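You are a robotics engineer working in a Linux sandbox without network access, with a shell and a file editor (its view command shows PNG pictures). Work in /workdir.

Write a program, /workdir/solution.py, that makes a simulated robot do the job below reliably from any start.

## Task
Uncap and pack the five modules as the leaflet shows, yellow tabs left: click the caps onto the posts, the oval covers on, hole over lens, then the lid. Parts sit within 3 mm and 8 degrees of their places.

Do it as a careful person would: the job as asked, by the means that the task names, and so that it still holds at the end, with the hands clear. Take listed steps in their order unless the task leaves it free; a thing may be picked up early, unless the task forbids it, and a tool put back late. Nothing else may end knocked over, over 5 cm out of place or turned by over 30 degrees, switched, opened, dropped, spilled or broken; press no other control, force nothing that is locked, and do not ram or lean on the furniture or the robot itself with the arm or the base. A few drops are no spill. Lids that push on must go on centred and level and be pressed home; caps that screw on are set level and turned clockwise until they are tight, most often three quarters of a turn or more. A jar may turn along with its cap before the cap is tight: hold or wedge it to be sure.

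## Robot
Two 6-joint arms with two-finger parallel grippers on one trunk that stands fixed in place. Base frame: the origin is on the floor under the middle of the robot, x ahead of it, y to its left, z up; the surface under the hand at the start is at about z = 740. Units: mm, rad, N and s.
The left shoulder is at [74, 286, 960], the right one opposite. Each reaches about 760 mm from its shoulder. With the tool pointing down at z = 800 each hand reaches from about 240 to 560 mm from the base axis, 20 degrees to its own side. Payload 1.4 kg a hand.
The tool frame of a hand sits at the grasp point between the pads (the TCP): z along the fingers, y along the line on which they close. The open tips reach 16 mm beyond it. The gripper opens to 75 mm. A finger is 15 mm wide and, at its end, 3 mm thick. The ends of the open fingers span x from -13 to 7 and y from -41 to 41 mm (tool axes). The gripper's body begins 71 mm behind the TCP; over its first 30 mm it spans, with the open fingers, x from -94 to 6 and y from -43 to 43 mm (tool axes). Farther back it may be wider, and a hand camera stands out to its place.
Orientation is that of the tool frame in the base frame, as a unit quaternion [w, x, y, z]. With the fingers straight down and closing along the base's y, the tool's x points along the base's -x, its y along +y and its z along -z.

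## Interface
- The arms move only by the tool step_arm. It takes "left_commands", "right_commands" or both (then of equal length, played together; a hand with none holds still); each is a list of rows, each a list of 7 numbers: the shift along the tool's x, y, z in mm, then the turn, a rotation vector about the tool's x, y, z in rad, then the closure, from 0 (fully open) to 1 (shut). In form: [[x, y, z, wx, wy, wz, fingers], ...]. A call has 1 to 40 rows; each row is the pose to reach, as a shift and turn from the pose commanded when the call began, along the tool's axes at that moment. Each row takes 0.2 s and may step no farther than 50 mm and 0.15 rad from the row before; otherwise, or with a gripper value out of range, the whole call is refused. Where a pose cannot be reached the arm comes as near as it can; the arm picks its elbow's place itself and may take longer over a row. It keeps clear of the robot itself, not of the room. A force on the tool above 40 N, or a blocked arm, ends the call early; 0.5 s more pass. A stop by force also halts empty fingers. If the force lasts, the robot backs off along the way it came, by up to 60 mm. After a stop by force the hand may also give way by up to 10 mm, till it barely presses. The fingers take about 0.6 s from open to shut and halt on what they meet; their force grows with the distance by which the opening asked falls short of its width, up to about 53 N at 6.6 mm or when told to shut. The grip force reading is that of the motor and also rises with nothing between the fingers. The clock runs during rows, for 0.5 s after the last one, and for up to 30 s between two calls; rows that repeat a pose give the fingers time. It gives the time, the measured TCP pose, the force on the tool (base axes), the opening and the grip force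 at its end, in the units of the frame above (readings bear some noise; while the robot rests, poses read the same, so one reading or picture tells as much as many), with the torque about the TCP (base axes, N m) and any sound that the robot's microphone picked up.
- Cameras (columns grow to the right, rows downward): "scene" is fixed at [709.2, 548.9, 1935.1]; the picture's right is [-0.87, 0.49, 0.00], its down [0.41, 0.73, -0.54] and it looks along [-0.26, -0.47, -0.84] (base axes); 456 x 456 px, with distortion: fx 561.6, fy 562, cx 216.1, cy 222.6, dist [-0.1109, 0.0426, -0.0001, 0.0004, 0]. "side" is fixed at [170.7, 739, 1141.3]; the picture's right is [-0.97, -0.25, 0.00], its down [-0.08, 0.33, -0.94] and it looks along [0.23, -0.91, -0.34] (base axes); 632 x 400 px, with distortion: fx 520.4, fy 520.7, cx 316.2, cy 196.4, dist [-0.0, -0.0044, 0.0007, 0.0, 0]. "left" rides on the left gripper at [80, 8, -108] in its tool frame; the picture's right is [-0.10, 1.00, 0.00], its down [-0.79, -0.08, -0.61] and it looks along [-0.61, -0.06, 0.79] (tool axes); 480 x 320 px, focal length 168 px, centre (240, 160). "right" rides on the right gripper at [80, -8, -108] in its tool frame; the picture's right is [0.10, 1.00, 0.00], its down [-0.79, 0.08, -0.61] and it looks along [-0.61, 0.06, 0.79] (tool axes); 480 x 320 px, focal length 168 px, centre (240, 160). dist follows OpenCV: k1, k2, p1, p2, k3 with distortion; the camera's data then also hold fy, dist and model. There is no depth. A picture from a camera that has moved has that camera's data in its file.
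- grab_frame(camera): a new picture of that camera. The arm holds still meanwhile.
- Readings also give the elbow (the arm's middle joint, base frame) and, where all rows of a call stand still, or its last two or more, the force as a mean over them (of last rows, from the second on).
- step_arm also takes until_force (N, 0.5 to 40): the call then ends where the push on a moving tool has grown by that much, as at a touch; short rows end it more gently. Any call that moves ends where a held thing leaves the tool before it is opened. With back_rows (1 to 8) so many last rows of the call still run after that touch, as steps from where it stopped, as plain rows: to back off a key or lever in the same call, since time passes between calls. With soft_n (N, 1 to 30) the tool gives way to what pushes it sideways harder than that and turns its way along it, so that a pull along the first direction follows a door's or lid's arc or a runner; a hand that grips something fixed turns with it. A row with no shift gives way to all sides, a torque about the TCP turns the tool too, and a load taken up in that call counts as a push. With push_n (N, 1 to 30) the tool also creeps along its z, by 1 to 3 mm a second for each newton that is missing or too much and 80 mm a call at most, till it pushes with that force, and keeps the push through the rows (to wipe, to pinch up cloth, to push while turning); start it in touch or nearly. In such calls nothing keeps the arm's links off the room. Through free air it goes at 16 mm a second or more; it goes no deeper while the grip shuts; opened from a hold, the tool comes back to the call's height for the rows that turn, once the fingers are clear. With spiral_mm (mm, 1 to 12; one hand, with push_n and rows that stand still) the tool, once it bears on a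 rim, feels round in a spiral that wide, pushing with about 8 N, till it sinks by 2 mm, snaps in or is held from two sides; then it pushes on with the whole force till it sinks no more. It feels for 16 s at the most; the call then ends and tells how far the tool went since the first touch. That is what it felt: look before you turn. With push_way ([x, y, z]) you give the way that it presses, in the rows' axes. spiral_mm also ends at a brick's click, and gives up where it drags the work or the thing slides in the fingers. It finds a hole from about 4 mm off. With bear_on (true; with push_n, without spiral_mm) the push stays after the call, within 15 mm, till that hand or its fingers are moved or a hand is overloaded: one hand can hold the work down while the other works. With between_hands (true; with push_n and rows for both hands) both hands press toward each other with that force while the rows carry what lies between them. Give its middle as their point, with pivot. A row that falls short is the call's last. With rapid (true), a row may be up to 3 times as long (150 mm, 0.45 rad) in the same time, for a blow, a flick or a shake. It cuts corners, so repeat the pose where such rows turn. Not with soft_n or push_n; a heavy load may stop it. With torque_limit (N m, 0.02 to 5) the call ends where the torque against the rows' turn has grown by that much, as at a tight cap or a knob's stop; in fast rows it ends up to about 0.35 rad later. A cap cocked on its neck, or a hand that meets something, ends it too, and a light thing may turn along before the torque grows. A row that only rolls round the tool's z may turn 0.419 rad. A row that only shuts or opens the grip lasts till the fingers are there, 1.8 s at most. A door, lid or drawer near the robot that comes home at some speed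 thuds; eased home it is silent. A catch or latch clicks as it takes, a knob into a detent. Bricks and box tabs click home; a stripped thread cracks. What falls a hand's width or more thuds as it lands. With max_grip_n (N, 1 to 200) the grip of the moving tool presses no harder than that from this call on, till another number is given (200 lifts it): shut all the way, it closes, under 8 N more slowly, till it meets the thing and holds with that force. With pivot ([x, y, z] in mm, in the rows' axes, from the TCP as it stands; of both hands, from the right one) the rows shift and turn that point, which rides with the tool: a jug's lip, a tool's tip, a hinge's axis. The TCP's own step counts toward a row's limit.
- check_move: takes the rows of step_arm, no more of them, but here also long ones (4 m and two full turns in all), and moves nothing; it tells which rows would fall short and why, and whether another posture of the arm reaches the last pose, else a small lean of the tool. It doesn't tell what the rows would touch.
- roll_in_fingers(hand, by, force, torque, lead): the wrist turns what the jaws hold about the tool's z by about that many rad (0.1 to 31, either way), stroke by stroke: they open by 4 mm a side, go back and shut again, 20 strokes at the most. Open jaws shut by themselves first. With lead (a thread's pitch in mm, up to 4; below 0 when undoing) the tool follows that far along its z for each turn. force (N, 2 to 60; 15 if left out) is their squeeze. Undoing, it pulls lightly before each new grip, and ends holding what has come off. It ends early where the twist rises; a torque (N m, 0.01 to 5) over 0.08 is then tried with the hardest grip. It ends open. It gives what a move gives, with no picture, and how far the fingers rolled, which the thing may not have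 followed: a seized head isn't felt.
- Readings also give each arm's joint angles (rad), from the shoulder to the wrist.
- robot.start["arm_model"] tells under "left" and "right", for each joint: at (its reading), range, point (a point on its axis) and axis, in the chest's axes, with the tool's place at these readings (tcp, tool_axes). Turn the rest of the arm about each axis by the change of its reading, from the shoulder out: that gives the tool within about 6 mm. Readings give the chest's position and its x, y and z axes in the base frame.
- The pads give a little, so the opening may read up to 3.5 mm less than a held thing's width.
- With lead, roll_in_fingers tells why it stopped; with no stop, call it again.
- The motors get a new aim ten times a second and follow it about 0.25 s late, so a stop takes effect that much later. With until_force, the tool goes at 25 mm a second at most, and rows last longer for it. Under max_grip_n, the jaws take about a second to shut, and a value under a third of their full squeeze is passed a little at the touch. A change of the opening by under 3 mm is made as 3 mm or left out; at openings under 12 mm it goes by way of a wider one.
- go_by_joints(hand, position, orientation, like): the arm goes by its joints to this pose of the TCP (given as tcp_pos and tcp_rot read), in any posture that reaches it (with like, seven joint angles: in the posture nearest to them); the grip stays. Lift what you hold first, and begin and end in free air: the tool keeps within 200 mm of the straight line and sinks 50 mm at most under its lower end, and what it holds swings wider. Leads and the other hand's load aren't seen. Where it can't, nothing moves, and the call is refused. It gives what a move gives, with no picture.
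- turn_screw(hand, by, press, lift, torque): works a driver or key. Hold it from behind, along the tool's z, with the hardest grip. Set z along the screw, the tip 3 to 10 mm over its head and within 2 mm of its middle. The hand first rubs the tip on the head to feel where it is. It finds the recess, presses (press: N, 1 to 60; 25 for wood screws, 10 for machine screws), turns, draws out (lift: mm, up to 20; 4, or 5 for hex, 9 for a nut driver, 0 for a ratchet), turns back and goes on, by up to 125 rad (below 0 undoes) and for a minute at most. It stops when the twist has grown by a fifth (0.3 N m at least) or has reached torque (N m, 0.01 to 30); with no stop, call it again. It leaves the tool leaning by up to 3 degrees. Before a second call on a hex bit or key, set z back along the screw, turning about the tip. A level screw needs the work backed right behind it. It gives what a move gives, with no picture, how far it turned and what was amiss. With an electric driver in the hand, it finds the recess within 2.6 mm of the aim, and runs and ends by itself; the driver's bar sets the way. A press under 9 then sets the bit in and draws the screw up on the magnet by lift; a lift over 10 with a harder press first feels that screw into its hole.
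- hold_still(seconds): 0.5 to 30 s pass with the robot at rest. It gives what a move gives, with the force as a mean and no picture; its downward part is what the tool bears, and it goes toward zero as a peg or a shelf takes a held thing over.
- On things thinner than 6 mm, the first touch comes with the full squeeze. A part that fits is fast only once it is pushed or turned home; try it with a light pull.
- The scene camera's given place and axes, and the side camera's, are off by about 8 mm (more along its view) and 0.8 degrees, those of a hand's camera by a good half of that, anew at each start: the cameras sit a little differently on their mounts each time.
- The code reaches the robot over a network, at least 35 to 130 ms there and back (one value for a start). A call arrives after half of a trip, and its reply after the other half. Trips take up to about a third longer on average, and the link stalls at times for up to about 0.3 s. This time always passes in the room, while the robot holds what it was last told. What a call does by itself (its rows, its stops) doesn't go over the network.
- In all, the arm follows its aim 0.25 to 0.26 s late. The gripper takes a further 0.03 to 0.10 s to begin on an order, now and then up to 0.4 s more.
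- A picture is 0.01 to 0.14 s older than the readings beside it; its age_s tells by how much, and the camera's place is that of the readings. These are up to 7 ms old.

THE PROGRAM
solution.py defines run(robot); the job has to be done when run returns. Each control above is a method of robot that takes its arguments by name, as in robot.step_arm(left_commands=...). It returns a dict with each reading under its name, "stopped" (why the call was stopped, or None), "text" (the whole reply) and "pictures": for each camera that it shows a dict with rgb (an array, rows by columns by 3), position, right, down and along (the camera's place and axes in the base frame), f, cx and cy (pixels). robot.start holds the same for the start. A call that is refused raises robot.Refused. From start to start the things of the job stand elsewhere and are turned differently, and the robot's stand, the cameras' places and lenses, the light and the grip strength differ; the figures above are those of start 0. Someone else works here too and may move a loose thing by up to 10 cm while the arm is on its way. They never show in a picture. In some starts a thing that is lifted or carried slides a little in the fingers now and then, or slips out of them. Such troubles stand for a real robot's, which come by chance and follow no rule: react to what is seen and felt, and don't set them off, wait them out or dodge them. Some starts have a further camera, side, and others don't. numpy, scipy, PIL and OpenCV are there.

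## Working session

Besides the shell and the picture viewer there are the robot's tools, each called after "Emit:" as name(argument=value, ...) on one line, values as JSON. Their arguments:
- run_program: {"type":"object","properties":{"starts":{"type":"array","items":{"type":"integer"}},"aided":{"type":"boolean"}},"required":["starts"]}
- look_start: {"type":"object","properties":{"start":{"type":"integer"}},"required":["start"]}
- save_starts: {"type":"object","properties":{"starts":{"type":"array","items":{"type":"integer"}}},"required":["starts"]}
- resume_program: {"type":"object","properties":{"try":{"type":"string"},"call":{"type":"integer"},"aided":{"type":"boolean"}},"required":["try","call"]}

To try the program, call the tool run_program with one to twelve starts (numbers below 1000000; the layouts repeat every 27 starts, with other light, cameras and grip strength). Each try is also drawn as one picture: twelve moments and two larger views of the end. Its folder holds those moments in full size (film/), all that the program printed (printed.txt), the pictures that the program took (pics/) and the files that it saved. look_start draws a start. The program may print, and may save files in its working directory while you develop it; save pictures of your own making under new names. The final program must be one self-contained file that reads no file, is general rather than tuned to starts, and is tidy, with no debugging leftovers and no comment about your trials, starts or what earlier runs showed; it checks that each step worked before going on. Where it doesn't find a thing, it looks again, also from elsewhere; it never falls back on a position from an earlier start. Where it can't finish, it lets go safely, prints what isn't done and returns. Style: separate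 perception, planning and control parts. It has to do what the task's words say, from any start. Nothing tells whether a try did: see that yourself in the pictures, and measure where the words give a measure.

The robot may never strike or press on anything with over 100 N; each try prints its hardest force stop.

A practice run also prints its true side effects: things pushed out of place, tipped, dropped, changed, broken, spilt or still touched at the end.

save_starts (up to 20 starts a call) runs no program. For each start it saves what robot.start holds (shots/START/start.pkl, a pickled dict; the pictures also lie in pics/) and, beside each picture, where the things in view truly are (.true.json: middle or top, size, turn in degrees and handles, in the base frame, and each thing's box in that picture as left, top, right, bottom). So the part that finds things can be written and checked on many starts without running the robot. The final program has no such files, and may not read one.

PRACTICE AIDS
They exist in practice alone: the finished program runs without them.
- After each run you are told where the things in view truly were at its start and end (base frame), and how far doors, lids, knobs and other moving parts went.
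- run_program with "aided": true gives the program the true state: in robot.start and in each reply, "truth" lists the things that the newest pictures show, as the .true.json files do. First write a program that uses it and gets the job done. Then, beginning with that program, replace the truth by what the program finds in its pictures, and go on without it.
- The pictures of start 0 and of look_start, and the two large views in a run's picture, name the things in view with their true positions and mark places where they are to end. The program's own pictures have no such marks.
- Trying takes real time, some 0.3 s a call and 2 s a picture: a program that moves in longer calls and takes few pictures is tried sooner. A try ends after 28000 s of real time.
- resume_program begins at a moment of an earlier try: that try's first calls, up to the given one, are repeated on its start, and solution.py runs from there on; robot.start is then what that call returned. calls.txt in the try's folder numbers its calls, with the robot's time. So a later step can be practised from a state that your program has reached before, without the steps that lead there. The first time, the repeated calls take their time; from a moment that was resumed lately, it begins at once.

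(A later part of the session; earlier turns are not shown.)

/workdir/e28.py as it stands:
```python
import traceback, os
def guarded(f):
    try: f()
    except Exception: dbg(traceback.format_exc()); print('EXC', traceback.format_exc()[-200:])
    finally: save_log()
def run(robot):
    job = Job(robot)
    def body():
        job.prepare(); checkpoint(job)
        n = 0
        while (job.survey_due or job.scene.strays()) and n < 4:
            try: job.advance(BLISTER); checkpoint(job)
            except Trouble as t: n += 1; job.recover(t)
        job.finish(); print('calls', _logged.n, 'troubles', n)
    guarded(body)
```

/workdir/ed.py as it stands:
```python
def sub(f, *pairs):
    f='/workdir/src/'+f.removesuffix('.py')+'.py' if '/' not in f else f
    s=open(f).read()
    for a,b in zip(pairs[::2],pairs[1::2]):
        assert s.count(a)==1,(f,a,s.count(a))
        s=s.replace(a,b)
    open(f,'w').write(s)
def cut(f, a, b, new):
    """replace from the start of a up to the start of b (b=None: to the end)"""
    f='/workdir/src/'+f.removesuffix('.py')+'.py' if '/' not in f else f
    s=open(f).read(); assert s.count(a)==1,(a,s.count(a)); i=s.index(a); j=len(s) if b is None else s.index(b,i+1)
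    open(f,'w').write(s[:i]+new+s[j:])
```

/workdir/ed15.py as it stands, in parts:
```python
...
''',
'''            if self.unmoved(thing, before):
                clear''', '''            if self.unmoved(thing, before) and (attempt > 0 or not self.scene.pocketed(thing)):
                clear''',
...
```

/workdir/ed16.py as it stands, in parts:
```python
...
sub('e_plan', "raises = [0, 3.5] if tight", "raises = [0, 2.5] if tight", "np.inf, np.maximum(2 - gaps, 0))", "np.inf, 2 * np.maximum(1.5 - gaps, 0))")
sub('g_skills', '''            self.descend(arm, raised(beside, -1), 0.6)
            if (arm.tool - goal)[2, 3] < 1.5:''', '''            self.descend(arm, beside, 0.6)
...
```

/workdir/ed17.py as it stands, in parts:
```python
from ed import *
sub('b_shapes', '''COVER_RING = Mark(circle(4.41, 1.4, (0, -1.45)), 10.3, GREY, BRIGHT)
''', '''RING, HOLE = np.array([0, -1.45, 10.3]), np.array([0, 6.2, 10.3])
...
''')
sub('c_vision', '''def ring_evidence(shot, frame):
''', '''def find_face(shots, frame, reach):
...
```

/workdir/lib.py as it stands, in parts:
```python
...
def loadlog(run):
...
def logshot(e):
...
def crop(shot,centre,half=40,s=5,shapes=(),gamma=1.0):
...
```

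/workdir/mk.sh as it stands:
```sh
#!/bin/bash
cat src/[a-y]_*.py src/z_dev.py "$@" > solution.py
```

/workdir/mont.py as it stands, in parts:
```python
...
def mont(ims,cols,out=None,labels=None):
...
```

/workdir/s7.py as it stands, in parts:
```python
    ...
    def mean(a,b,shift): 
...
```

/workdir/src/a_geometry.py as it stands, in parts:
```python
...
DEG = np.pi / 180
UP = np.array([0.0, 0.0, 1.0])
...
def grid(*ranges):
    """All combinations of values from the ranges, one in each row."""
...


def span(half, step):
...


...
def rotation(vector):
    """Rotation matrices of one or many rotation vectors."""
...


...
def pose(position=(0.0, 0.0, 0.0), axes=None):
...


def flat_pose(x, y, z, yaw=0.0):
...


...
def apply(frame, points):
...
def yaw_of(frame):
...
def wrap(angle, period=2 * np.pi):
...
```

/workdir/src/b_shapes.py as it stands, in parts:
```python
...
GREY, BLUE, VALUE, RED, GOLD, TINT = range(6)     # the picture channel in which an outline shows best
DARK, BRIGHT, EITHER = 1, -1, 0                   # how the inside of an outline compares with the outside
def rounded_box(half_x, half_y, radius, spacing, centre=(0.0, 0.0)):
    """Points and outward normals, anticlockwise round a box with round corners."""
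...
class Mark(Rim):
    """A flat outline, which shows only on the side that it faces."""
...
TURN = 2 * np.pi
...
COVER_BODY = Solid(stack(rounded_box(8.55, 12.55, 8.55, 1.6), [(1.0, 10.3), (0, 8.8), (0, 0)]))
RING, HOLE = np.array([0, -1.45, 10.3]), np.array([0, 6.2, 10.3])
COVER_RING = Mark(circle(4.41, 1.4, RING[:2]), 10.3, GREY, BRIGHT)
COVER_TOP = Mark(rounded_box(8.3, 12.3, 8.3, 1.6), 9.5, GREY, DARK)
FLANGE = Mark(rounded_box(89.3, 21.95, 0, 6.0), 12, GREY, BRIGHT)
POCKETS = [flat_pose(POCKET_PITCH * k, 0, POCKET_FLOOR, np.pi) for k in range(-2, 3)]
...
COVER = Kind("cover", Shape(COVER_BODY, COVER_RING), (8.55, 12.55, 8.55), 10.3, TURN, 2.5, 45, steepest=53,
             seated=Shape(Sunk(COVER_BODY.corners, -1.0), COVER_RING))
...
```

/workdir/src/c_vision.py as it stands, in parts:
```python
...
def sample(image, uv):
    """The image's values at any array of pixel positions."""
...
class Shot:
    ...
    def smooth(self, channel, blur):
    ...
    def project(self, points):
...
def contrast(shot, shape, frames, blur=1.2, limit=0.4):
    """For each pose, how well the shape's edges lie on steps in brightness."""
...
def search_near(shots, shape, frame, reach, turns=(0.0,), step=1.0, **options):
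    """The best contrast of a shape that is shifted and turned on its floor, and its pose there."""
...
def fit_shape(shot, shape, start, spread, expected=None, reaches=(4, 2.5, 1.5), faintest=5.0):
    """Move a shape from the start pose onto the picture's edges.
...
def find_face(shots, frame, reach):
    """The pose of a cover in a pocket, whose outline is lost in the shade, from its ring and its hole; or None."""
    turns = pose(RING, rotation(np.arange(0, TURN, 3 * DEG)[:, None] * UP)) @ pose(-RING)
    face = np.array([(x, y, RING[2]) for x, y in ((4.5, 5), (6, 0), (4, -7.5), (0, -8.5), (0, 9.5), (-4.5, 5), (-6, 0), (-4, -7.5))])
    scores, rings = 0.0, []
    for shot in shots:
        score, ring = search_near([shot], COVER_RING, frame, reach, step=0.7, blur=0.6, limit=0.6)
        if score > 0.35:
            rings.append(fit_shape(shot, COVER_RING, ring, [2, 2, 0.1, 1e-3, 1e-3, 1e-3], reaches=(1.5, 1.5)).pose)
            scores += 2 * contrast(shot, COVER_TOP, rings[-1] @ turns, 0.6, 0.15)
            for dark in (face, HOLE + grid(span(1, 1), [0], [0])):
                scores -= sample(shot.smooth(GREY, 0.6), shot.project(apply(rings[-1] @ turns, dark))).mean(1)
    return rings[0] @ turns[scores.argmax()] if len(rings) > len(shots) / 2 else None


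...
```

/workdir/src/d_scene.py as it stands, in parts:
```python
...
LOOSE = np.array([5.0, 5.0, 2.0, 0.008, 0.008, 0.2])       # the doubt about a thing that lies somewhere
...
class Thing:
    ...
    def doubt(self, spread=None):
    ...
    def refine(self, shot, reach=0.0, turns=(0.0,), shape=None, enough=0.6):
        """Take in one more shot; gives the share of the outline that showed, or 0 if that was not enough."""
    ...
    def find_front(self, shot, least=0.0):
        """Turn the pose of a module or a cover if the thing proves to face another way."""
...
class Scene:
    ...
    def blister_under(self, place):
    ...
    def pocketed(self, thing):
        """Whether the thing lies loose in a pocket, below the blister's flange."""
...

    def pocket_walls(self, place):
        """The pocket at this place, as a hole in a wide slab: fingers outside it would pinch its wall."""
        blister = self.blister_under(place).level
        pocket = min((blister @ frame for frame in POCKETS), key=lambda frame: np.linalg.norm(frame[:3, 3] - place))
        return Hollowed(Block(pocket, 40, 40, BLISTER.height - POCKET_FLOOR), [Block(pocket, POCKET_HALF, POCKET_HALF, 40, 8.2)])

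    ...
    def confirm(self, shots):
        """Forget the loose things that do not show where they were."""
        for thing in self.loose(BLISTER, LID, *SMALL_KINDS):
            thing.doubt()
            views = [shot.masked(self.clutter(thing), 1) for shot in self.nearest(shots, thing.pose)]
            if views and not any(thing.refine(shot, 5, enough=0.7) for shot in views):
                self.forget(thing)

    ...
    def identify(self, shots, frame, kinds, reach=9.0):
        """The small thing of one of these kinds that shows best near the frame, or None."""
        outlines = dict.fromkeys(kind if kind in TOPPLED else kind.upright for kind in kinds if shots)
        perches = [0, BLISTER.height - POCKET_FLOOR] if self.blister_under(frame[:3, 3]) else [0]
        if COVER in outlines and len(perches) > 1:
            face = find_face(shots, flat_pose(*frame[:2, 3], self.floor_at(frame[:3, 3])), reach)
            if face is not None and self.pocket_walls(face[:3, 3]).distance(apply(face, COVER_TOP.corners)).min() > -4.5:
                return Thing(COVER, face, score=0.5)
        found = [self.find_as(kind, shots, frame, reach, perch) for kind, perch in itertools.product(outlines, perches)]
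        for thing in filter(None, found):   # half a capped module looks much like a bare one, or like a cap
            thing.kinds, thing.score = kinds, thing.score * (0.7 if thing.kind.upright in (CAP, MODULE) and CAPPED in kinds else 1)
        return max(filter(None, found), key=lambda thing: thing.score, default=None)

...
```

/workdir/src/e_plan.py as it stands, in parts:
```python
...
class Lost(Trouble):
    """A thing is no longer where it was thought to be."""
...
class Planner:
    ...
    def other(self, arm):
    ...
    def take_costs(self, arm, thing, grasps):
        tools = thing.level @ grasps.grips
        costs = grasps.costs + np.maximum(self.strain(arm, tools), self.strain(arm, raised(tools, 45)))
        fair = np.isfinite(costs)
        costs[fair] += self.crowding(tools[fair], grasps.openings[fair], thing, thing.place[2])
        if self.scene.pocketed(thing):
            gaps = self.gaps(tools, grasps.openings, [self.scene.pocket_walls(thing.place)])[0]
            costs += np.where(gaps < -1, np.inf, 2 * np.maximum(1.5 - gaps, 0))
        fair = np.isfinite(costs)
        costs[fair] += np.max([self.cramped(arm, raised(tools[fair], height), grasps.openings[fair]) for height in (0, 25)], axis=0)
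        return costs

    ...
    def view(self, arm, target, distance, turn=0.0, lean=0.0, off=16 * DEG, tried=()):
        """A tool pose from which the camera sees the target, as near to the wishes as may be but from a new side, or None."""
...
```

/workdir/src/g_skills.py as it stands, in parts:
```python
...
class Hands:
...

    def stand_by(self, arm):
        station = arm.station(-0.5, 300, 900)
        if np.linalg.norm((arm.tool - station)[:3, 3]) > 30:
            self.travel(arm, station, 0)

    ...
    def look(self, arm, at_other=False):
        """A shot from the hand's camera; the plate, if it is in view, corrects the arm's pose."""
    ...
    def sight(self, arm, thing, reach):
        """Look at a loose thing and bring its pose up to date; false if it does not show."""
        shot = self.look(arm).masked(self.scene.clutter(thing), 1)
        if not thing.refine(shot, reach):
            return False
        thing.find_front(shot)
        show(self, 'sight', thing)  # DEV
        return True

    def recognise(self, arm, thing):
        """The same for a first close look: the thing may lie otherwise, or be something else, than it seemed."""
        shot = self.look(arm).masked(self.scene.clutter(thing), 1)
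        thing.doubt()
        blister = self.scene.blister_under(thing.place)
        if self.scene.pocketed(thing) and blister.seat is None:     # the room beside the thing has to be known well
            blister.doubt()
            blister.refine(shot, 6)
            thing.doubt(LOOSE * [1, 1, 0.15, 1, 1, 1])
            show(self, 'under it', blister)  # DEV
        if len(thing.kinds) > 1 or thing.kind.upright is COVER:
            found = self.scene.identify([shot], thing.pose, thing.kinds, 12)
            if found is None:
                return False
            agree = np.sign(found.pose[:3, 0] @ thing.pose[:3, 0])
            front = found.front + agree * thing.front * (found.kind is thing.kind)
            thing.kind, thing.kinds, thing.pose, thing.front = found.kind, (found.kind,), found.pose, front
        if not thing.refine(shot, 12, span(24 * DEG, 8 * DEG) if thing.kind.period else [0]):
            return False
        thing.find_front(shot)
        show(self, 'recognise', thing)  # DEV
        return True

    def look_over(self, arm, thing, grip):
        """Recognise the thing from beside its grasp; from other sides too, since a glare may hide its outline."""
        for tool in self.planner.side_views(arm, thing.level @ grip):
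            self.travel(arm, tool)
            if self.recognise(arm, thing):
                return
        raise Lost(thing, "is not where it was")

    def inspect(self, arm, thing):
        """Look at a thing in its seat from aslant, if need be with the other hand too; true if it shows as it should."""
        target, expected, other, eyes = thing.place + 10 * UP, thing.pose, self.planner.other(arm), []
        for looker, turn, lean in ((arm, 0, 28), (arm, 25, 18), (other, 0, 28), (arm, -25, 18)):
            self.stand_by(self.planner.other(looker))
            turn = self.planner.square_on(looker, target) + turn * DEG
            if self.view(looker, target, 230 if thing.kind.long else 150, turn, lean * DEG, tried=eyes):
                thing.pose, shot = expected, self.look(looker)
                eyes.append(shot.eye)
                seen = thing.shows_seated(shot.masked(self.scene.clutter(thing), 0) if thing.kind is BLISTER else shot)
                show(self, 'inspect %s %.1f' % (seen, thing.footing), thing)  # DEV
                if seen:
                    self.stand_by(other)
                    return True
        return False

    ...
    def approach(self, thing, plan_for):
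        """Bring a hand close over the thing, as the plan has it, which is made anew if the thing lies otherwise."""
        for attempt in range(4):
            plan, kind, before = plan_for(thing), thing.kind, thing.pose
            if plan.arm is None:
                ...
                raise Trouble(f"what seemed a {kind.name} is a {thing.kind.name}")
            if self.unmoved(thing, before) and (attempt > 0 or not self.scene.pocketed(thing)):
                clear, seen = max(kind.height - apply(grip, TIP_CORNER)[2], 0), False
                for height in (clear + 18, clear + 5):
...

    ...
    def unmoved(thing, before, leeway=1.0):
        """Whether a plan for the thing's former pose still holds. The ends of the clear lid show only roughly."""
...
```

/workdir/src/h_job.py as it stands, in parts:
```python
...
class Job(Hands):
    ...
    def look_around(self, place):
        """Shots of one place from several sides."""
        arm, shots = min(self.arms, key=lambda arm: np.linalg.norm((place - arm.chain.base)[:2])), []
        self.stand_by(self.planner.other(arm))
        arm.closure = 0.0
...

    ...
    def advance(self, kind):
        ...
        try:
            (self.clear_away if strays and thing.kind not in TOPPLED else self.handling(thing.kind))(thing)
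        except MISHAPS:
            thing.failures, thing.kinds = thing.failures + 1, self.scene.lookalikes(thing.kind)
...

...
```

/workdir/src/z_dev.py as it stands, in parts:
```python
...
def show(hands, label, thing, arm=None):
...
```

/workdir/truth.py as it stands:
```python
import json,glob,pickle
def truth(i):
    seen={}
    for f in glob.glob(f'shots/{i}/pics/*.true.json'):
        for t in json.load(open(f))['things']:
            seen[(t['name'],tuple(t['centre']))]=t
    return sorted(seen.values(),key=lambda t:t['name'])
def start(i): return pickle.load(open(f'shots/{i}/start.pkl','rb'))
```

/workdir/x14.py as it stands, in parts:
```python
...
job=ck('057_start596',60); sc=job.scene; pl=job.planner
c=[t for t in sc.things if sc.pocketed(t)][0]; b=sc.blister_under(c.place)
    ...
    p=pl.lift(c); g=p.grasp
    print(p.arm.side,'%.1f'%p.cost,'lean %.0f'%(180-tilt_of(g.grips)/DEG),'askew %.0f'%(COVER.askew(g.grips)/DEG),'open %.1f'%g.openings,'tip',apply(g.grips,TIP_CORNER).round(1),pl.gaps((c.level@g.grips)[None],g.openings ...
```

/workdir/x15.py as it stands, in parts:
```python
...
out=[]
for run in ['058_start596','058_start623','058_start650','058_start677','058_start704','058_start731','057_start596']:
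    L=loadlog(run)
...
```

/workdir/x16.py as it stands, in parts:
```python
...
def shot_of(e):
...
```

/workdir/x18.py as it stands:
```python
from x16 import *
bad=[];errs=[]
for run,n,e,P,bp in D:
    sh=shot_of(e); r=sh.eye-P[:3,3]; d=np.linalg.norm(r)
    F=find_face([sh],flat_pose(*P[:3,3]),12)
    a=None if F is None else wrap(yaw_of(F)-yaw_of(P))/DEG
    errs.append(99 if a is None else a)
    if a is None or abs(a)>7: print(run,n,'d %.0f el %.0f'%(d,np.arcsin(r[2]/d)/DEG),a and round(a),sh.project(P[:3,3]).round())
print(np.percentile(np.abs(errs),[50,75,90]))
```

```bash
cd /workdir && cat > ed18.py <<'EOF'
from ed import *
sub('d_scene', '''    def pocket_walls(self, place):
''', '''    def telling_shape(self, thing):
        """What shows of a cover in a pocket; None for any other thing, which shows whole."""
        return COVER_RING if thing.kind is COVER and self.pocketed(thing) else None

    def pocket_walls(self, place):
''',
'''            if views and not any(thing.refine(shot, 5, enough=0.7) for shot in views):
''', '''            if views and not any(thing.refine(shot, 5, shape=self.telling_shape(thing), enough=0.7) for shot in views):
''')
sub('g_skills', '''        if not thing.refine(shot, reach):
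            return False
        thing.find_front(shot)
''', '''        if not thing.refine(shot, reach, shape=self.scene.telling_shape(thing)):
            return False
        if not self.scene.pocketed(thing):
            thing.find_front(shot)
''',
'''        blister = self.scene.blister_under(thing.place)
        if self.scene.pocketed(thing) and blister.seat is None:     # the room beside the thing has to be known well
            blister.doubt()
            blister.refine(shot, 6)
            thing.doubt(LOOSE * [1, 1, 0.15, 1, 1, 1])
            show(self, 'under it', blister)  # DEV
''', '',
'''            if self.recognise(arm, thing):
                return
        raise Lost(thing, "is not where it was")
''', '''            if self.sight(arm, thing, 6) if self.scene.pocketed(thing) else self.recognise(arm, thing):
                return
        raise Lost(thing, "is not where it was")

    def look_into_pocket(self, thing):
        """Recognise a thing in a pocket from above, in one shot with the blister: the room beside it has to be known well."""
        arm, blister = self.nearest_arm(thing.place), self.scene.blister_under(thing.place)
        self.stand_by(self.planner.other(arm))
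        arm.closure = 0.0
        for turn in (0, 45, -45):
            if self.view(arm, thing.place, 180, turn * DEG, 12 * DEG):
                shot = self.look(arm)
                if blister.seat is None:
                    blister.doubt()
                    blister.refine(shot, 6)
                found = self.scene.identify([shot], thing.pose, thing.kinds, 12)
                if found:
                    thing.kind, thing.pose, thing.front = found.kind, found.pose, found.front
                    thing.doubt([0.5, 0.5, 0.3, 0.005, 0.005, 0.02])
                    thing.seen_from = shot.eye
                    show(self, 'under it', blister); show(self, 'in pocket', thing)  # DEV
                    return
        raise Lost(thing, "is not where it was")
''',
'''            if self.unmoved(thing, before) and (attempt > 0 or not self.scene.pocketed(thing)):
''', '''            if self.unmoved(thing, before):
''',
'''    def stand_by(self, arm):
''', '''    def nearest_arm(self, place):
        return min(self.arms, key=lambda arm: np.linalg.norm((place - arm.chain.base)[:2]))

    def stand_by(self, arm):
''')
sub('h_job', '''        arm, shots = min(self.arms, key=lambda arm: np.linalg.norm((place - arm.chain.base)[:2])), []
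''', '''        arm, shots = self.nearest_arm(place), []
''',
'''        try:
            (self.clear_away''', '''        try:
            if self.scene.pocketed(thing):
                self.look_into_pocket(thing)
            (self.clear_away''')
EOF
python ed18.py; cat >> x14.py <<'EOF'
for turn in (0,45,-45):
    t=pl.view(job.right,c.place,180,turn*DEG,12*DEG); r=(t@job.right.mount)[:3,3]-c.place; print(np.arcsin(r[2]/np.linalg.norm(r))/DEG)
EOF
sed -i 's/pocket_walls(c)/pocket_walls(c.place)/' x14.py; python x14.py | tail -3; ./mk.sh e28.py
```

```text
63.999999999999986
65.89703779316433
65.89703779316432
```

Emit:
run_program(starts=[623,650,731,758], aided=true)

```text
start 623: the program ran to its end; ended at 204 s after 82 calls; force stops 0; side effects: none; picture: runs/059_start623/film.png
truly, at the start (base frame, mm): blister strip middle [353.0, -274.0, 746.0], turned -90.0 degrees; sample module middle [539.0, 374.0, 758.0], turned -53.0 degrees; sample module middle [538.0, 269.0, 758.0], turned -148.0 degrees; sample module middle [479.0, 319.0, 758.0], turned 22.0 degrees; sample module middle [417.0, 369.0, 758.0], turned -108.0 degrees; sample module middle [416.0, 262.0, 758.0], turned 72.0 degrees; round transport cap middle [539.0, 374.0, 765.0], turned -53.0 degrees; oval face cover middle [509.0, -182.0, 745.0], turned -47.0 degrees; round transport cap middle [538.0, 269.0, 765.0], turned -148.0 degrees; oval face cover middle [494.0, -329.0, 753.0], turned 4.0 degrees; round transport cap middle [479.0, 319.0, 765.0], turned 22.0 degrees; oval face cover middle [546.0, -310.0, 753.0], turned 71.0 degrees; round transport cap middle [417.0, 369.0, 765.0], turned -108.0 degrees; oval face cover middle [454.0, -404.0, 753.0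], turned 170.0 degrees; round transport cap middle [416.0, 262.0, 765.0], turned 72.0 degrees; oval face cover middle [352.0, -340.0, 747.0], turned 53.0 degrees
truly, at the end (base frame, mm): blister strip middle [352.0, -274.0, 746.0], turned -90.0 degrees; sample module middle [539.0, 374.0, 758.0], turned -53.0 degrees; sample module middle [538.0, 269.0, 758.0], turned -148.0 degrees; sample module middle [479.0, 319.0, 758.0], turned 22.0 degrees; sample module middle [417.0, 369.0, 758.0], turned -108.0 degrees; sample module middle [416.0, 262.0, 758.0], turned 72.0 degrees; round transport cap middle [539.0, 374.0, 765.0], turned -53.0 degrees; oval face cover middle [509.0, -182.0, 745.0], turned -47.0 degrees; round transport cap middle [538.0, 269.0, 765.0], turned -148.0 degrees; oval face cover middle [494.0, -329.0, 753.0], turned 4.0 degrees; round transport cap middle [479.0, 319.0, 765.0], turned 22.0 degrees; oval face cover middle [546.0, -310.0, 753.0], turned 71.0 degrees; round transport cap middle [417.0, 369.0, 765.0], turned -108.0 degrees; oval face cover middle [454.0, -404.0, 753.0], turned 170.0 degrees; round transport cap middle [416.0, 262.0, 765.0], turned 72.0 degrees; oval face cover middle [413.0, -283.0, 745.0], turned 100.0 degrees
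Not done: the blister in its nest, 5 caps on the posts, 5 modules in the pockets, 5 covers on the modules, the lid on the blister
calls 82 troubles 0

start 650: the program ran to its end; ended at 198 s after 83 calls; force stops 0; side effects: none; picture: runs/059_start650/film.png
truly, at the start (base frame, mm): blister strip middle [354.0, -274.0, 746.0], turned -90.0 degrees; sample module middle [539.0, 374.0, 758.0], turned -53.0 degrees; sample module middle [538.0, 269.0, 758.0], turned -148.0 degrees; sample module middle [478.0, 319.0, 758.0], turned 22.0 degrees; sample module middle [417.0, 369.0, 758.0], turned -108.0 degrees; sample module middle [416.0, 262.0, 758.0], turned 72.0 degrees; round transport cap middle [539.0, 374.0, 765.0], turned -53.0 degrees; oval face cover middle [509.0, -182.0, 745.0], turned -47.0 degrees; round transport cap middle [538.0, 269.0, 765.0], turned -148.0 degrees; oval face cover middle [494.0, -328.0, 753.0], turned 4.0 degrees; round transport cap middle [478.0, 319.0, 765.0], turned 22.0 degrees; oval face cover middle [546.0, -310.0, 753.0], turned 71.0 degrees; round transport cap middle [417.0, 369.0, 765.0], turned -108.0 degrees; oval face cover middle [454.0, -404.0, 753.0], turned 170.0 degrees; round transport cap middle [416.0, 262.0, 765.0], turned 72.0 degrees; oval face cover middle [352.0, -340.0, 747.0], turned 53.0 degrees
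truly, at the end (base frame, mm): blister strip middle [352.0, -274.0, 746.0], turned -91.0 degrees; sample module middle [539.0, 374.0, 758.0], turned -53.0 degrees; sample module middle [538.0, 269.0, 758.0], turned -148.0 degrees; sample module middle [478.0, 319.0, 758.0], turned 22.0 degrees; sample module middle [417.0, 369.0, 758.0], turned -108.0 degrees; sample module middle [416.0, 262.0, 758.0], turned 72.0 degrees; round transport cap middle [539.0, 374.0, 765.0], turned -53.0 degrees; oval face cover middle [509.0, -182.0, 745.0], turned -47.0 degrees; round transport cap middle [538.0, 269.0, 765.0], turned -148.0 degrees; oval face cover middle [494.0, -328.0, 753.0], turned 4.0 degrees; round transport cap middle [478.0, 319.0, 765.0], turned 22.0 degrees; oval face cover middle [546.0, -310.0, 753.0], turned 71.0 degrees; round transport cap middle [417.0, 369.0, 765.0], turned -108.0 degrees; oval face cover middle [454.0, -404.0, 753.0], turned 170.0 degrees; round transport cap middle [416.0, 262.0, 765.0], turned 72.0 degrees; oval face cover middle [413.0, -284.0, 745.0], turned 101.0 degrees
Not done: the blister in its nest, 5 caps on the posts, 5 modules in the pockets, 5 covers on the modules, the lid on the blister
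calls 83 troubles 0

start 731: the program ran to its end; ended at 205 s after 85 calls; force stops 0; side effects: none; picture: runs/059_start731/film.png
truly, at the start (base frame, mm): blister strip middle [353.0, -274.0, 746.0], turned -90.0 degrees; sample module middle [539.0, 374.0, 758.0], turned -53.0 degrees; sample module middle [538.0, 269.0, 758.0], turned -148.0 degrees; sample module middle [479.0, 319.0, 758.0], turned 22.0 degrees; sample module middle [417.0, 369.0, 758.0], turned -108.0 degrees; sample module middle [416.0, 262.0, 758.0], turned 72.0 degrees; round transport cap middle [539.0, 374.0, 765.0], turned -53.0 degrees; oval face cover middle [509.0, -182.0, 745.0], turned -47.0 degrees; round transport cap middle [538.0, 269.0, 765.0], turned -148.0 degrees; oval face cover middle [494.0, -329.0, 753.0], turned 4.0 degrees; round transport cap middle [479.0, 319.0, 765.0], turned 22.0 degrees; oval face cover middle [546.0, -310.0, 753.0], turned 71.0 degrees; round transport cap middle [417.0, 369.0, 765.0], turned -108.0 degrees; oval face cover middle [454.0, -404.0, 753.0], turned 170.0 degrees; round transport cap middle [416.0, 262.0, 765.0], turned 72.0 degrees; oval face cover middle [352.0, -340.0, 747.0], turned 53.0 degrees
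truly, at the end (base frame, mm): blister strip middle [351.0, -274.0, 746.0], turned -90.0 degrees; sample module middle [539.0, 374.0, 758.0], turned -53.0 degrees; sample module middle [538.0, 269.0, 758.0], turned -148.0 degrees; sample module middle [479.0, 319.0, 758.0], turned 22.0 degrees; sample module middle [417.0, 369.0, 758.0], turned -108.0 degrees; sample module middle [416.0, 262.0, 758.0], turned 72.0 degrees; round transport cap middle [539.0, 374.0, 765.0], turned -53.0 degrees; oval face cover middle [509.0, -182.0, 745.0], turned -47.0 degrees; round transport cap middle [538.0, 269.0, 765.0], turned -148.0 degrees; oval face cover middle [494.0, -329.0, 753.0], turned 4.0 degrees; round transport cap middle [479.0, 319.0, 765.0], turned 22.0 degrees; oval face cover middle [546.0, -310.0, 753.0], turned 71.0 degrees; round transport cap middle [417.0, 369.0, 765.0], turned -108.0 degrees; oval face cover middle [454.0, -404.0, 753.0], turned 170.0 degrees; round transport cap middle [416.0, 262.0, 765.0], turned 72.0 degrees; oval face cover middle [333.0, -397.0, 745.0], turned -7.0 degrees
Not done: the blister in its nest, 5 caps on the posts, 5 modules in the pockets, 5 covers on the modules, the lid on the blister
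calls 85 troubles 0

start 758: the program ran to its end; ended at 214 s after 88 calls; force stops 0; side effects: none; picture: runs/059_start758/film.png
truly, at the start (base frame, mm): blister strip middle [353.0, -274.0, 746.0], turned -90.0 degrees; sample module middle [539.0, 374.0, 758.0], turned -53.0 degrees; sample module middle [538.0, 269.0, 758.0], turned -148.0 degrees; sample module middle [479.0, 319.0, 758.0], turned 22.0 degrees; sample module middle [417.0, 369.0, 758.0], turned -108.0 degrees; sample module middle [416.0, 262.0, 758.0], turned 72.0 degrees; round transport cap middle [539.0, 374.0, 765.0], turned -53.0 degrees; oval face cover middle [509.0, -182.0, 745.0], turned -47.0 degrees; round transport cap middle [538.0, 269.0, 765.0], turned -148.0 degrees; oval face cover middle [494.0, -329.0, 753.0], turned 4.0 degrees; round transport cap middle [479.0, 319.0, 765.0], turned 22.0 degrees; oval face cover middle [546.0, -310.0, 753.0], turned 71.0 degrees; round transport cap middle [417.0, 369.0, 765.0], turned -108.0 degrees; oval face cover middle [454.0, -404.0, 753.0], turned 170.0 degrees; round transport cap middle [416.0, 262.0, 765.0], turned 72.0 degrees; oval face cover middle [352.0, -340.0, 747.0], turned 53.0 degrees
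truly, at the end (base frame, mm): blister strip middle [351.0, -274.0, 746.0], turned -87.0 degrees; sample module middle [539.0, 374.0, 758.0], turned -53.0 degrees; sample module middle [538.0, 269.0, 758.0], turned -148.0 degrees; sample module middle [479.0, 319.0, 758.0], turned 22.0 degrees; sample module middle [417.0, 369.0, 758.0], turned -108.0 degrees; sample module middle [416.0, 262.0, 758.0], turned 72.0 degrees; round transport cap middle [539.0, 374.0, 765.0], turned -53.0 degrees; oval face cover middle [509.0, -182.0, 745.0], turned -47.0 degrees; round transport cap middle [538.0, 269.0, 765.0], turned -148.0 degrees; oval face cover middle [494.0, -329.0, 753.0], turned 4.0 degrees; round transport cap middle [479.0, 319.0, 765.0], turned 22.0 degrees; oval face cover middle [546.0, -310.0, 753.0], turned 71.0 degrees; round transport cap middle [417.0, 369.0, 765.0], turned -108.0 degrees; oval face cover middle [454.0, -404.0, 753.0], turned 170.0 degrees; round transport cap middle [416.0, 262.0, 765.0], turned 72.0 degrees; oval face cover middle [415.0, -283.0, 745.0], turned 101.0 degrees
Not done: the blister in its nest, 5 caps on the posts, 5 modules in the pockets, 5 covers on the modules, the lid on the blister
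calls 88 troubles 0
```

```bash
cd /workdir && for s in 623 650 731 758; do echo == $s; grep "TROUBLE\|in pocket\|under it\|plan\|arrived\|settled\|closed\|sight\|CRASH\|Error" runs/059_start$s/dev.txt | cut -c1-110 | head -14; done
```

```text
== 623
    62 under it blister [ 353.2 -271.9  740.2] yaw 90 err [0.3 2.1 0.2] yaw 0.2 
    62 in pocket cover [ 352.9 -337.6  741.2] yaw 54 err [ 0.9  2.4 -0.7] yaw 1.0 front 0.00
  plan cover right cost 7.5 final False lean 15 askew 0 open 20.1 None
    64 sight cover [ 352.2 -338.4  741.2] yaw 54 err [ 0.2  1.6 -0.7] yaw 1.0 front 0.00
    66 sight cover [ 352.9 -337.9  742.1] yaw 54 err [0.9 2.1 0.3] yaw 1.0 front 0.00
    68 sight cover [ 353.  -337.8  742. ] yaw 54 err [1.  2.2 0.2] yaw 1.0 front 0.00
    arrived [-0.41 -0.12  0.53] [0.1 0.9 3. ]
    settled [-0.41 -0.12  0.53]
    closed 16.7 expected 17.1
== 650
    62 under it blister [ 352.7 -271.4  740.6] yaw 90 err [-1.3  2.6  0.6] yaw 0.1 
    62 in pocket cover [ 352.2 -337.3  741.6] yaw 54 err [ 0.2  2.7 -0.3] yaw 1.0 front 0.00
  plan cover right cost 7.4 final False lean 15 askew 0 open 20.1 None
    64 sight cover [ 352.1 -337.7  741.8] yaw 54 err [ 0.1  2.3 -0. ] yaw 1.0 front 0.00
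    66 sight cover [ 352.5 -337.3  742.4] yaw 54 err [0.5 2.7 0.5] yaw 1.0 front 0.00
    68 sight cover [ 352.4 -337.5  742.5] yaw 54 err [0.4 2.5 0.7] yaw 1.0 front 0.00
    arrived [0.65 0.19 0.82] [-0.4 -0.2  2.6]
    settled [0.08 0.39 0.17]
    closed 16.6 expected 17.2
== 731
    62 under it blister [ 353.  -271.8  740.1] yaw 90 err [-0.   2.1  0.1] yaw 0.3 
    62 in pocket cover [ 355.3 -338.7  741.1] yaw -93 err [ 3.3  1.3 -0.8] yaw -146.0 front 0.00
  plan cover right cost 5.1 final False lean 22 askew 0 open 20.1 None
    64 sight cover [ 355.2 -339.   741.1] yaw -93 err [ 3.2  1.  -0.7] yaw -146.0 front 0.00
    66 sight cover [ 355.5 -338.4  742.1] yaw -93 err [3.5 1.6 0.3] yaw -146.0 front 0.00
    68 sight cover [ 355.4 -338.1  742.4] yaw -93 err [3.4 1.9 0.6] yaw -146.0 front 0.00
    arrived [1.27 0.49 1.51] [ 0.3 -0.7  3.2]
    settled [ 0.43 -0.24 -0.31]
    closed 18.5 expected 17.2
== 758
    62 under it blister [ 352.8 -271.4  740.6] yaw 90 err [-0.2  2.5  0.6] yaw 0.2 
    62 in pocket cover [ 352.4 -337.4  741.6] yaw 54 err [ 0.4  2.6 -0.3] yaw 1.0 front 0.00
  plan cover right cost 7.3 final False lean 15 askew 0 open 20.1 None
    64 sight cover [ 352.  -337.5  741.5] yaw 54 err [-0.   2.5 -0.3] yaw 1.0 front 0.00
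    66 sight cover [ 352.4 -337.5  742.1] yaw 54 err [0.4 2.5 0.2] yaw 1.0 front 0.00
    68 sight cover [ 352.7 -337.2  742.3] yaw 54 err [0.7 2.8 0.5] yaw 1.0 front 0.00
    arrived [-0.93 -0.17  0.53] [0.4 0.7 2.4]
    settled [-0.55 -0.23 -0.16]
    closed 16.9 expected 17.2
```

```bash
cd /workdir && cat > x19.py <<'EOF'
from lib import *
ims=[]
for s in (731,623):
  for e in loadlog('059_start%d'%s):
    if e['n'] in (62,64,66):
        sh=logshot(e); P=flat_pose(352.5,-337.5,741.3,53*DEG); F=find_face([sh],P,10); print(e['n'],F is not None and yaw_of(F)/DEG)
        ims.append(crop(sh,sh.project(apply(P,[0,0,10])),24,5,gamma=.8))
mont(ims,6,'v/a.png')
EOF
python x19.py
```

```text
62 -94.00000275576551
64 56.00000425498444
66 119.0000051713653
62 53.000003180774
64 49.99999609336207
66 53.000002727183514
```

View /workdir/v/a.png

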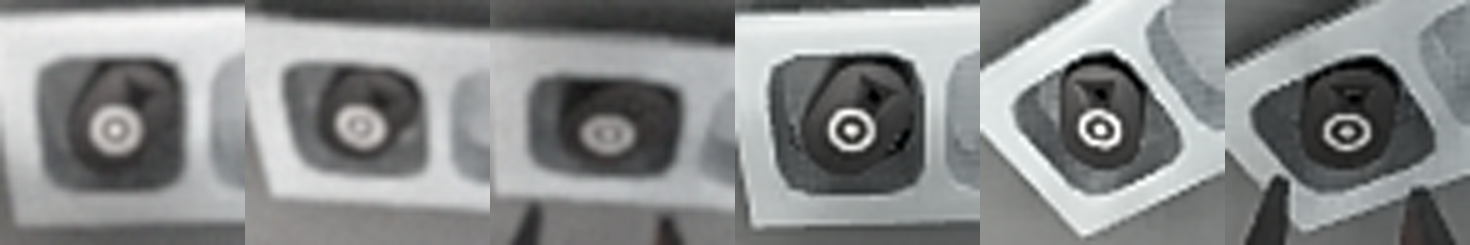

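```bash
cd /workdir && sed -i "s/for run in \['058_start596'/for run in ['059_start623','059_start650','059_start731','059_start758','058_start596'/" x15.py && python x15.py && cat > x17.py <<'EOF'
from x16 import *
import collections
turns = pose(RING, rotation(np.arange(0, TURN, 3 * DEG)[:, None] * UP)) @ pose(-RING); ang=wrap(np.arange(0,TURN,3*DEG))/DEG
res=collections.defaultdict(list); meta=[]
def ringpts(r,angles): return RING+np.array([(r*np.sin(a*DEG),r*np.cos(a*DEG),0) for a in angles])
for run,n,e,P,bp in D:
    sh=shot_of(e); r=sh.eye-P[:3,3]; d=np.linalg.norm(r); el=np.arcsin(r[2]/d)/DEG
    if el<45 or d>280: continue
    s,F=search_near([sh],COVER_RING,P,10,[0],0.7,blur=0.6,limit=0.6)
    F=fit_shape(sh,COVER_RING,F,[2,2,.1,1e-3,1e-3,1e-3],reaches=(1.5,1.5)).pose; Fs=F@turns; im=sh.smooth(GREY,.6)
    at=lambda p: sample(im,sh.project(apply(Fs,np.array(p,float))))
    top=contrast(sh,COVER_TOP,Fs,blur=.6,limit=.15)
    body=contrast(sh,COVER_BODY,Fs,blur=.6,limit=.15)
    hv=at(HOLE + grid(span(1, 1), [0], [0])).mean(1)
    fl=at([(x, y, RING[2]) for x, y in ((4.5, 5), (6, 0), (4, -7.5), (0, -8.5), (0, 9.5), (-4.5, 5), (-6, 0), (-4, -7.5))]).mean(1)
    sides=at(ringpts(7.65,[-32,32])); val=np.clip(sides.min(1)-hv,-.1,.3); valm=np.clip(sides-hv[:,None],-.15,.15).mean(1)
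    far=at(ringpts(11,[-20,0,20])).mean(1); farmax=at(ringpts(11,[-20,-10,0,10,20])).max(1)
    meta.append((run,n))
    for name,sc in {'now':-hv-fl+2*top,'+val':-hv-fl+2*top+val,'+2val':-hv-fl+2*top+2*val,'+4val':-hv-fl+2*top+4*val,'val-far':2*val-far,'val-far+top':2*val-far+2*top,'val-far+top-hv':2*val-far+2*top-hv,'valm':2*valm-far+2*top-hv,'val-farmax':2*val-farmax+2*top-hv,'v':val}.items():
        res[name].append(ang[sc.argmax()])
print(len(meta))
for k,v in res.items():
    v=np.array(v); print('%-16s'%k,np.percentile(abs(v),[50,75,90,95]),(abs(v)>10).sum(),(abs(v)>25).sum(),[(meta[i],int(v[i])) for i in np.where(abs(v)>25)[0]][:4])
EOF
python x17.py
```

```text
159
94
now              [ 3.    3.    8.1  13.05] 7 3 [(('7319', 62), -147), (('6508', 112), -158), (('5967', 170), 165)]
+val             [3.   3.   6.   7.05] 3 2 [(('6238', 54), 27), (('5967', 170), 48)]
+2val            [3.   3.   6.   7.05] 3 2 [(('6238', 54), 27), (('5967', 170), 48)]
+4val            [3.   3.   6.   7.05] 3 2 [(('6238', 54), 30), (('5967', 170), 48)]
val-far          [ 9.  9. 12. 12.] 17 2 [(('6239', 54), 84), (('6238', 54), 90)]
val-far+top      [ 9. 12. 12. 15.] 33 3 [(('6239', 54), 84), (('6238', 54), 30), (('6238', 83), 84)]
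val-far+top-hv   [3. 3. 6. 9.] 3 2 [(('6238', 54), 30), (('5967', 170), 48)]
valm             [3. 3. 6. 9.] 4 3 [(('7589', 62), -59), (('6238', 54), 93), (('5967', 170), 45)]
val-farmax       [3.   3.   6.   7.05] 3 1 [(('6238', 54), 30)]
v                [0. 0. 0. 6.] 3 2 [(('6238', 54), 30), (('5967', 170), 48)]
```

```bash
cd /workdir && cat > ed19.py <<'EOF'
from ed import *
sub('b_shapes', '''RING, HOLE = np.array([0, -1.45, 10.3]), np.array([0, 6.2, 10.3])
''', '''RING = np.array([0, -1.45, 10.3])
HOLE, BESIDE_HOLE = grid(span(1, 1), [6.2], [10.3]), grid([-4.05, 4.05], [5.05], [10.3])
''', '''COVER_TOP = Mark(rounded_box(8.3, 12.3, 8.3, 1.6), 9.5, GREY, DARK)
''', '')
cut('c_vision', '    face = np.array([(x, y, RING[2])', '    return rings[0] @ turns', '''    scores, rings = 0.0, []
    for shot in shots:
        score, ring = search_near([shot], COVER_RING, frame, reach, step=0.7, blur=0.6, limit=0.6)
        if score > 0.35:
            rings.append(fit_shape(shot, COVER_RING, ring, [2, 2, 0.1, 1e-3, 1e-3, 1e-3], reaches=(1.5, 1.5)).pose)
            hole, beside = (sample(shot.smooth(GREY, 0.6), shot.project(apply(rings[-1] @ turns, points)))
                            for points in (HOLE, BESIDE_HOLE))
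            scores += np.clip(beside.min(1) - hole.mean(1), -0.1, 0.3)
''')
sub('d_scene', 'apply(face, COVER_TOP.corners)', 'apply(face, COVER_BODY.corners)')
cut('g_skills', '        for turn in (0, 45, -45):\n            if self.view(arm, thing.place, 180', '    def inspect(', '''        shots = [self.look(arm) for turn in (40, -40, 0) if self.view(arm, thing.place, 180, turn * DEG, 12 * DEG)][::-1]
        if shots and blister.seat is None:
            blister.doubt()
            blister.refine(shots[0], 6)
        found = self.scene.identify(shots, thing.pose, thing.kinds, 12)
        if found is None:
            raise Lost(thing, "is not where it was")
        thing.kind, thing.pose, thing.front = found.kind, found.pose, found.front
        thing.doubt([1, 1, 0.5, 0.005, 0.005, 0.02])
        show(self, 'under it', blister); show(self, 'in pocket', thing)  # DEV

''')
sub('g_skills', 'from above, in one shot with the blister: the room beside it has to be known well.', 'from above, and the blister with it: the room beside it has to be known well.')
EOF
cat ed.py; python ed19.py; grep -n "def find_face" -A16 src/c_vision.py; grep -n "def look_into_pocket" -A20 src/g_skills.py; python x18.py
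```

```text
def sub(f, *pairs):
    f='/workdir/src/'+f.removesuffix('.py')+'.py' if '/' not in f else f
    s=open(f).read()
    for a,b in zip(pairs[::2],pairs[1::2]):
        assert s.count(a)==1,(f,a,s.count(a))
        s=s.replace(a,b)
    open(f,'w').write(s)
def cut(f, a, b, new):
    """replace from the start of a up to the start of b (b=None: to the end)"""
    f='/workdir/src/'+f.removesuffix('.py')+'.py' if '/' not in f else f
    s=open(f).read(); assert s.count(a)==1,(a,s.count(a)); i=s.index(a); j=len(s) if b is None else s.index(b,i+1)
    open(f,'w').write(s[:i]+new+s[j:])
383:def find_face(shots, frame, reach):
384-    """The pose of a cover in a pocket, whose outline is lost in the shade, from its ring and its hole; or None."""
385-    turns = pose(RING, rotation(np.arange(0, TURN, 3 * DEG)[:, None] * UP)) @ pose(-RING)
386-    scores, rings = 0.0, []
387-    for shot in shots:
388-        score, ring = search_near([shot], COVER_RING, frame, reach, step=0.7, blur=0.6, limit=0.6)
389-        if score > 0.35:
390-            rings.append(fit_shape(shot, COVER_RING, ring, [2, 2, 0.1, 1e-3, 1e-3, 1e-3], reaches=(1.5, 1.5)).pose)
391-            hole, beside = (sample(shot.smooth(GREY, 0.6), shot.project(apply(rings[-1] @ turns, points)))
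392-                            for points in (HOLE, BESIDE_HOLE))
393-            scores += np.clip(beside.min(1) - hole.mean(1), -0.1, 0.3)
394-    return rings[0] @ turns[scores.argmax()] if len(rings) > len(shots) / 2 else None
395-
396-
397-def ring_evidence(shot, frame):
398-    """Above zero if a cover's white ring, which lies off its middle, is where the pose has it; below if opposite."""
399-    outline = fit_shape(shot, COVER_BODY, frame, [2, 2, 1, 1e-3, 1e-3, 0.1], reaches=(2, 1.5))
145:    def look_into_pocket(self, thing):
146-        """Recognise a thing in a pocket from above, and the blister with it: the room beside it has to be known well."""
147-        arm, blister = self.nearest_arm(thing.place), self.scene.blister_under(thing.place)
148-        self.stand_by(self.planner.other(arm))
149-        arm.closure = 0.0
150-        shots = [self.look(arm) for turn in (40, -40, 0) if self.view(arm, thing.place, 180, turn * DEG, 12 * DEG)][::-1]
151-        if shots and blister.seat is None:
152-            blister.doubt()
153-            blister.refine(shots[0], 6)
154-        found = self.scene.identify(shots, thing.pose, thing.kinds, 12)
155-        if found is None:
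156-            raise Lost(thing, "is not where it was")
157-        thing.kind, thing.pose, thing.front = found.kind, found.pose, found.front
158-        thing.doubt([1, 1, 0.5, 0.005, 0.005, 0.02])
159-        show(self, 'under it', blister); show(self, 'in pocket', thing)  # DEV
160-
161-    def inspect(self, arm, thing):
162-        """Look at a thing in its seat from aslant, if need be with the other hand too; true if it shows as it should."""
163-        target, expected, other, eyes = thing.place + 10 * UP, thing.pose, self.planner.other(arm), []
164-        for looker, turn, lean in ((arm, 0, 28), (arm, 25, 18), (other, 0, 28), (arm, -25, 18)):
165-            self.stand_by(self.planner.other(looker))
6239 56 d 272 el 72 -14 [171.  36.]
6239 62 d 180 el 63 -11 [234.  96.]
6239 64 d 195 el 56 -14 [212.  99.]
6239 66 d 165 el 49 -11 [246. 124.]
6509 54 d 271 el 73 -8 [307.  27.]
6509 56 d 272 el 72 -14 [172.  36.]
6509 62 d 179 el 63 -8 [235.  97.]
6509 64 d 208 el 55 -14 [203. 101.]
6509 66 d 176 el 50 -8 [233. 125.]
7319 50 d 324 el 55 10 [161. 142.]
7319 52 d 318 el 54 157 [310. 135.]
7319 56 d 273 el 72 -14 [171.  36.]
7589 54 d 270 el 72 -11 [308.  20.]
7589 56 d 271 el 72 -14 [171.  35.]
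7589 64 d 200 el 57 -14 [211.  97.]
7589 66 d 169 el 50 -14 [244. 121.]
5968 52 d 320 el 54 160 [309. 134.]
5968 54 d 271 el 72 -8 [308.  21.]
5968 56 d 271 el 72 -11 [170.  36.]
5968 62 d 196 el 56 -14 [209.  97.]
5968 64 d 198 el 55 -8 [275. 102.]
5968 66 d 185 el 71 -11 [247.  47.]
5968 72 d 169 el 57 -11 [253.  12.]
5968 74 d 154 el 32 -38 [241. 108.]
6238 50 d 323 el 55 7 [161. 141.]
6238 52 d 319 el 54 10 [310. 132.]
6238 54 d 265 el 72 28 [309.  24.]
6238 56 d 271 el 72 -11 [171.  36.]
6238 63 d 176 el 40 -11 [216.  80.]
6238 66 d 185 el 38 -11 [289.  86.]
6238 71 d 184 el 46 -11 [210.  84.]
6238 73 d 221 el 73 -11 [213. 136.]
6238 77 d 201 el 84 -11 [244. 104.]
6238 79 d 221 el 74 -11 [238. 140.]
6238 81 d 228 el 43 -53 [229. 128.]
6238 83 d 223 el 55 -8 [223. 124.]
6238 86 d 225 el 55 -11 [236. 129.]
6238 88 d 223 el 67 -11 [229. 130.]
6238 90 d 177 el 40 -11 [212.  78.]
6238 92 d 182 el 39 -8 [287.  83.]
6508 50 d 324 el 55 -8 [160. 143.]
6508 54 d 271 el 72 -8 [308.  26.]
6508 67 d 182 el 54 -11 [241.  24.]
6508 76 d 219 el 57 -8 [233. 123.]
6508 78 d 219 el 70 -8 [232. 123.]
6508 80 d 191 el 39 -8 [202.  83.]
6508 84 d 183 el 54 -14 [239.  26.]
6508 93 d 221 el 56 -11 [232. 125.]
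6508 95 d 220 el 69 -8 [229. 124.]
6508 99 d 167 el 29 13 [194.  61.]
6508 103 d 164 el 30 -8 [239.  64.]
6508 110 d 218 el 57 -11 [228. 123.]
6508 121 d 205 el 49 -14 [200.  94.]
6508 123 d 204 el 50 -8 [265. 102.]
6508 125 d 194 el 64 -11 [235.  49.]
6778 54 d 263 el 72 -8 [308.  25.]
6778 56 d 272 el 72 -14 [170.  38.]
6778 63 d 176 el 46 -11 [212.  83.]
6778 67 d 170 el 62 -11 [256.  24.]
6778 69 d 170 el 42 -11 [204.  71.]
7048 52 d 319 el 54 10 [310. 132.]
7048 54 d 272 el 72 -11 [307.  23.]
7048 56 d 271 el 72 -14 [170.  35.]
7048 62 d 199 el 55 -14 [208. 101.]
7048 64 d 200 el 55 -8 [272. 105.]
7048 66 d 187 el 70 -11 [245.  53.]
7048 70 d 181 el 39 -8 [277.  83.]
7048 72 d 174 el 55 -14 [243.  17.]
7048 74 d 157 el 31 -14 [237. 111.]
7318 50 d 324 el 55 61 [161. 142.]
7318 52 d 319 el 54 -17 [311. 134.]
7318 54 d 270 el 72 -8 [309.  25.]
7318 56 d 272 el 72 -14 [172.  38.]
7318 79 d 322 el 47 136 [103. 131.]
7318 83 d 241 el 72 -8 [293.  69.]
7318 85 d 260 el 63 -14 [134.  41.]
7318 98 d 181 el 34 52 [210.  76.]
7318 105 d 215 el 59 -8 [234. 118.]
7318 131 d 260 el 79 -11 [204.  49.]
5967 52 d 320 el 54 148 [309. 133.]
5967 54 d 271 el 72 -8 [310.  19.]
5967 56 d 270 el 72 -14 [171.  36.]
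5967 62 d 200 el 61 -11 [208. 104.]
5967 64 d 164 el 57 -8 [240. 125.]
5967 83 d 181 el 42 -8 [206.  70.]
5967 87 d 177 el 56 -11 [248.  12.]
5967 89 d 156 el 32 -32 [242. 110.]
5967 93 d 199 el 61 -8 [207. 105.]
5967 134 d 180 el 61 -12 [235. 119.]
5967 136 d 211 el 55 -12 [144.  88.]
5967 140 d 191 el 71 -9 [173.  31.]
5967 142 d 199 el 60 -12 [178.  92.]
5967 145 d 268 el 35 -129 [217. 151.]
5967 152 d 249 el 56 -12 [216. 162.]
5967 156 d 172 el 42 -15 [197.  68.]
5967 164 d 216 el 75 -9 [269. 124.]
5967 166 d 215 el 78 -12 [211. 117.]
5967 170 d 215 el 80 48 [240. 121.]
5967 172 d 214 el 46 -9 [237. 120.]
5967 174 d 219 el 57 -9 [239. 123.]
5967 177 d 214 el 59 -15 [235. 115.]
5967 179 d 217 el 71 -12 [237. 117.]
5967 184 d 199 el 60 -12 [196. 103.]
[ 8. 12. 14.]
```

```bash
cd /workdir && sed -i 's/np.clip(beside.min(1) - hole.mean(1), -0.1, 0.3)/beside.min(1) - hole.mean(1)/' src/c_vision.py && cat > x18.py <<'EOF'
from x16 import *
errs=[]
for run,n,e,P,bp in D:
    sh=shot_of(e); r=sh.eye-P[:3,3]; d=np.linalg.norm(r)
    F=find_face([sh],flat_pose(*P[:3,3]),12)
    errs.append((99 if F is None else wrap(yaw_of(F)-yaw_of(P))/DEG,d,np.arcsin(r[2]/d)/DEG))
E=np.array(errs); near=(E[:,1]<230)&(E[:,2]>50)
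print(np.median(E[:,0]),np.percentile(abs(E[near,0]),[50,75,90,95,100]),np.percentile(abs(E[~near,0]),[50,75,90]))
EOF
python x18.py
```

```text
0.9999986375977373 [ 2.   4.   5.3  7.  48. ] [ 4.  7. 28.]
```

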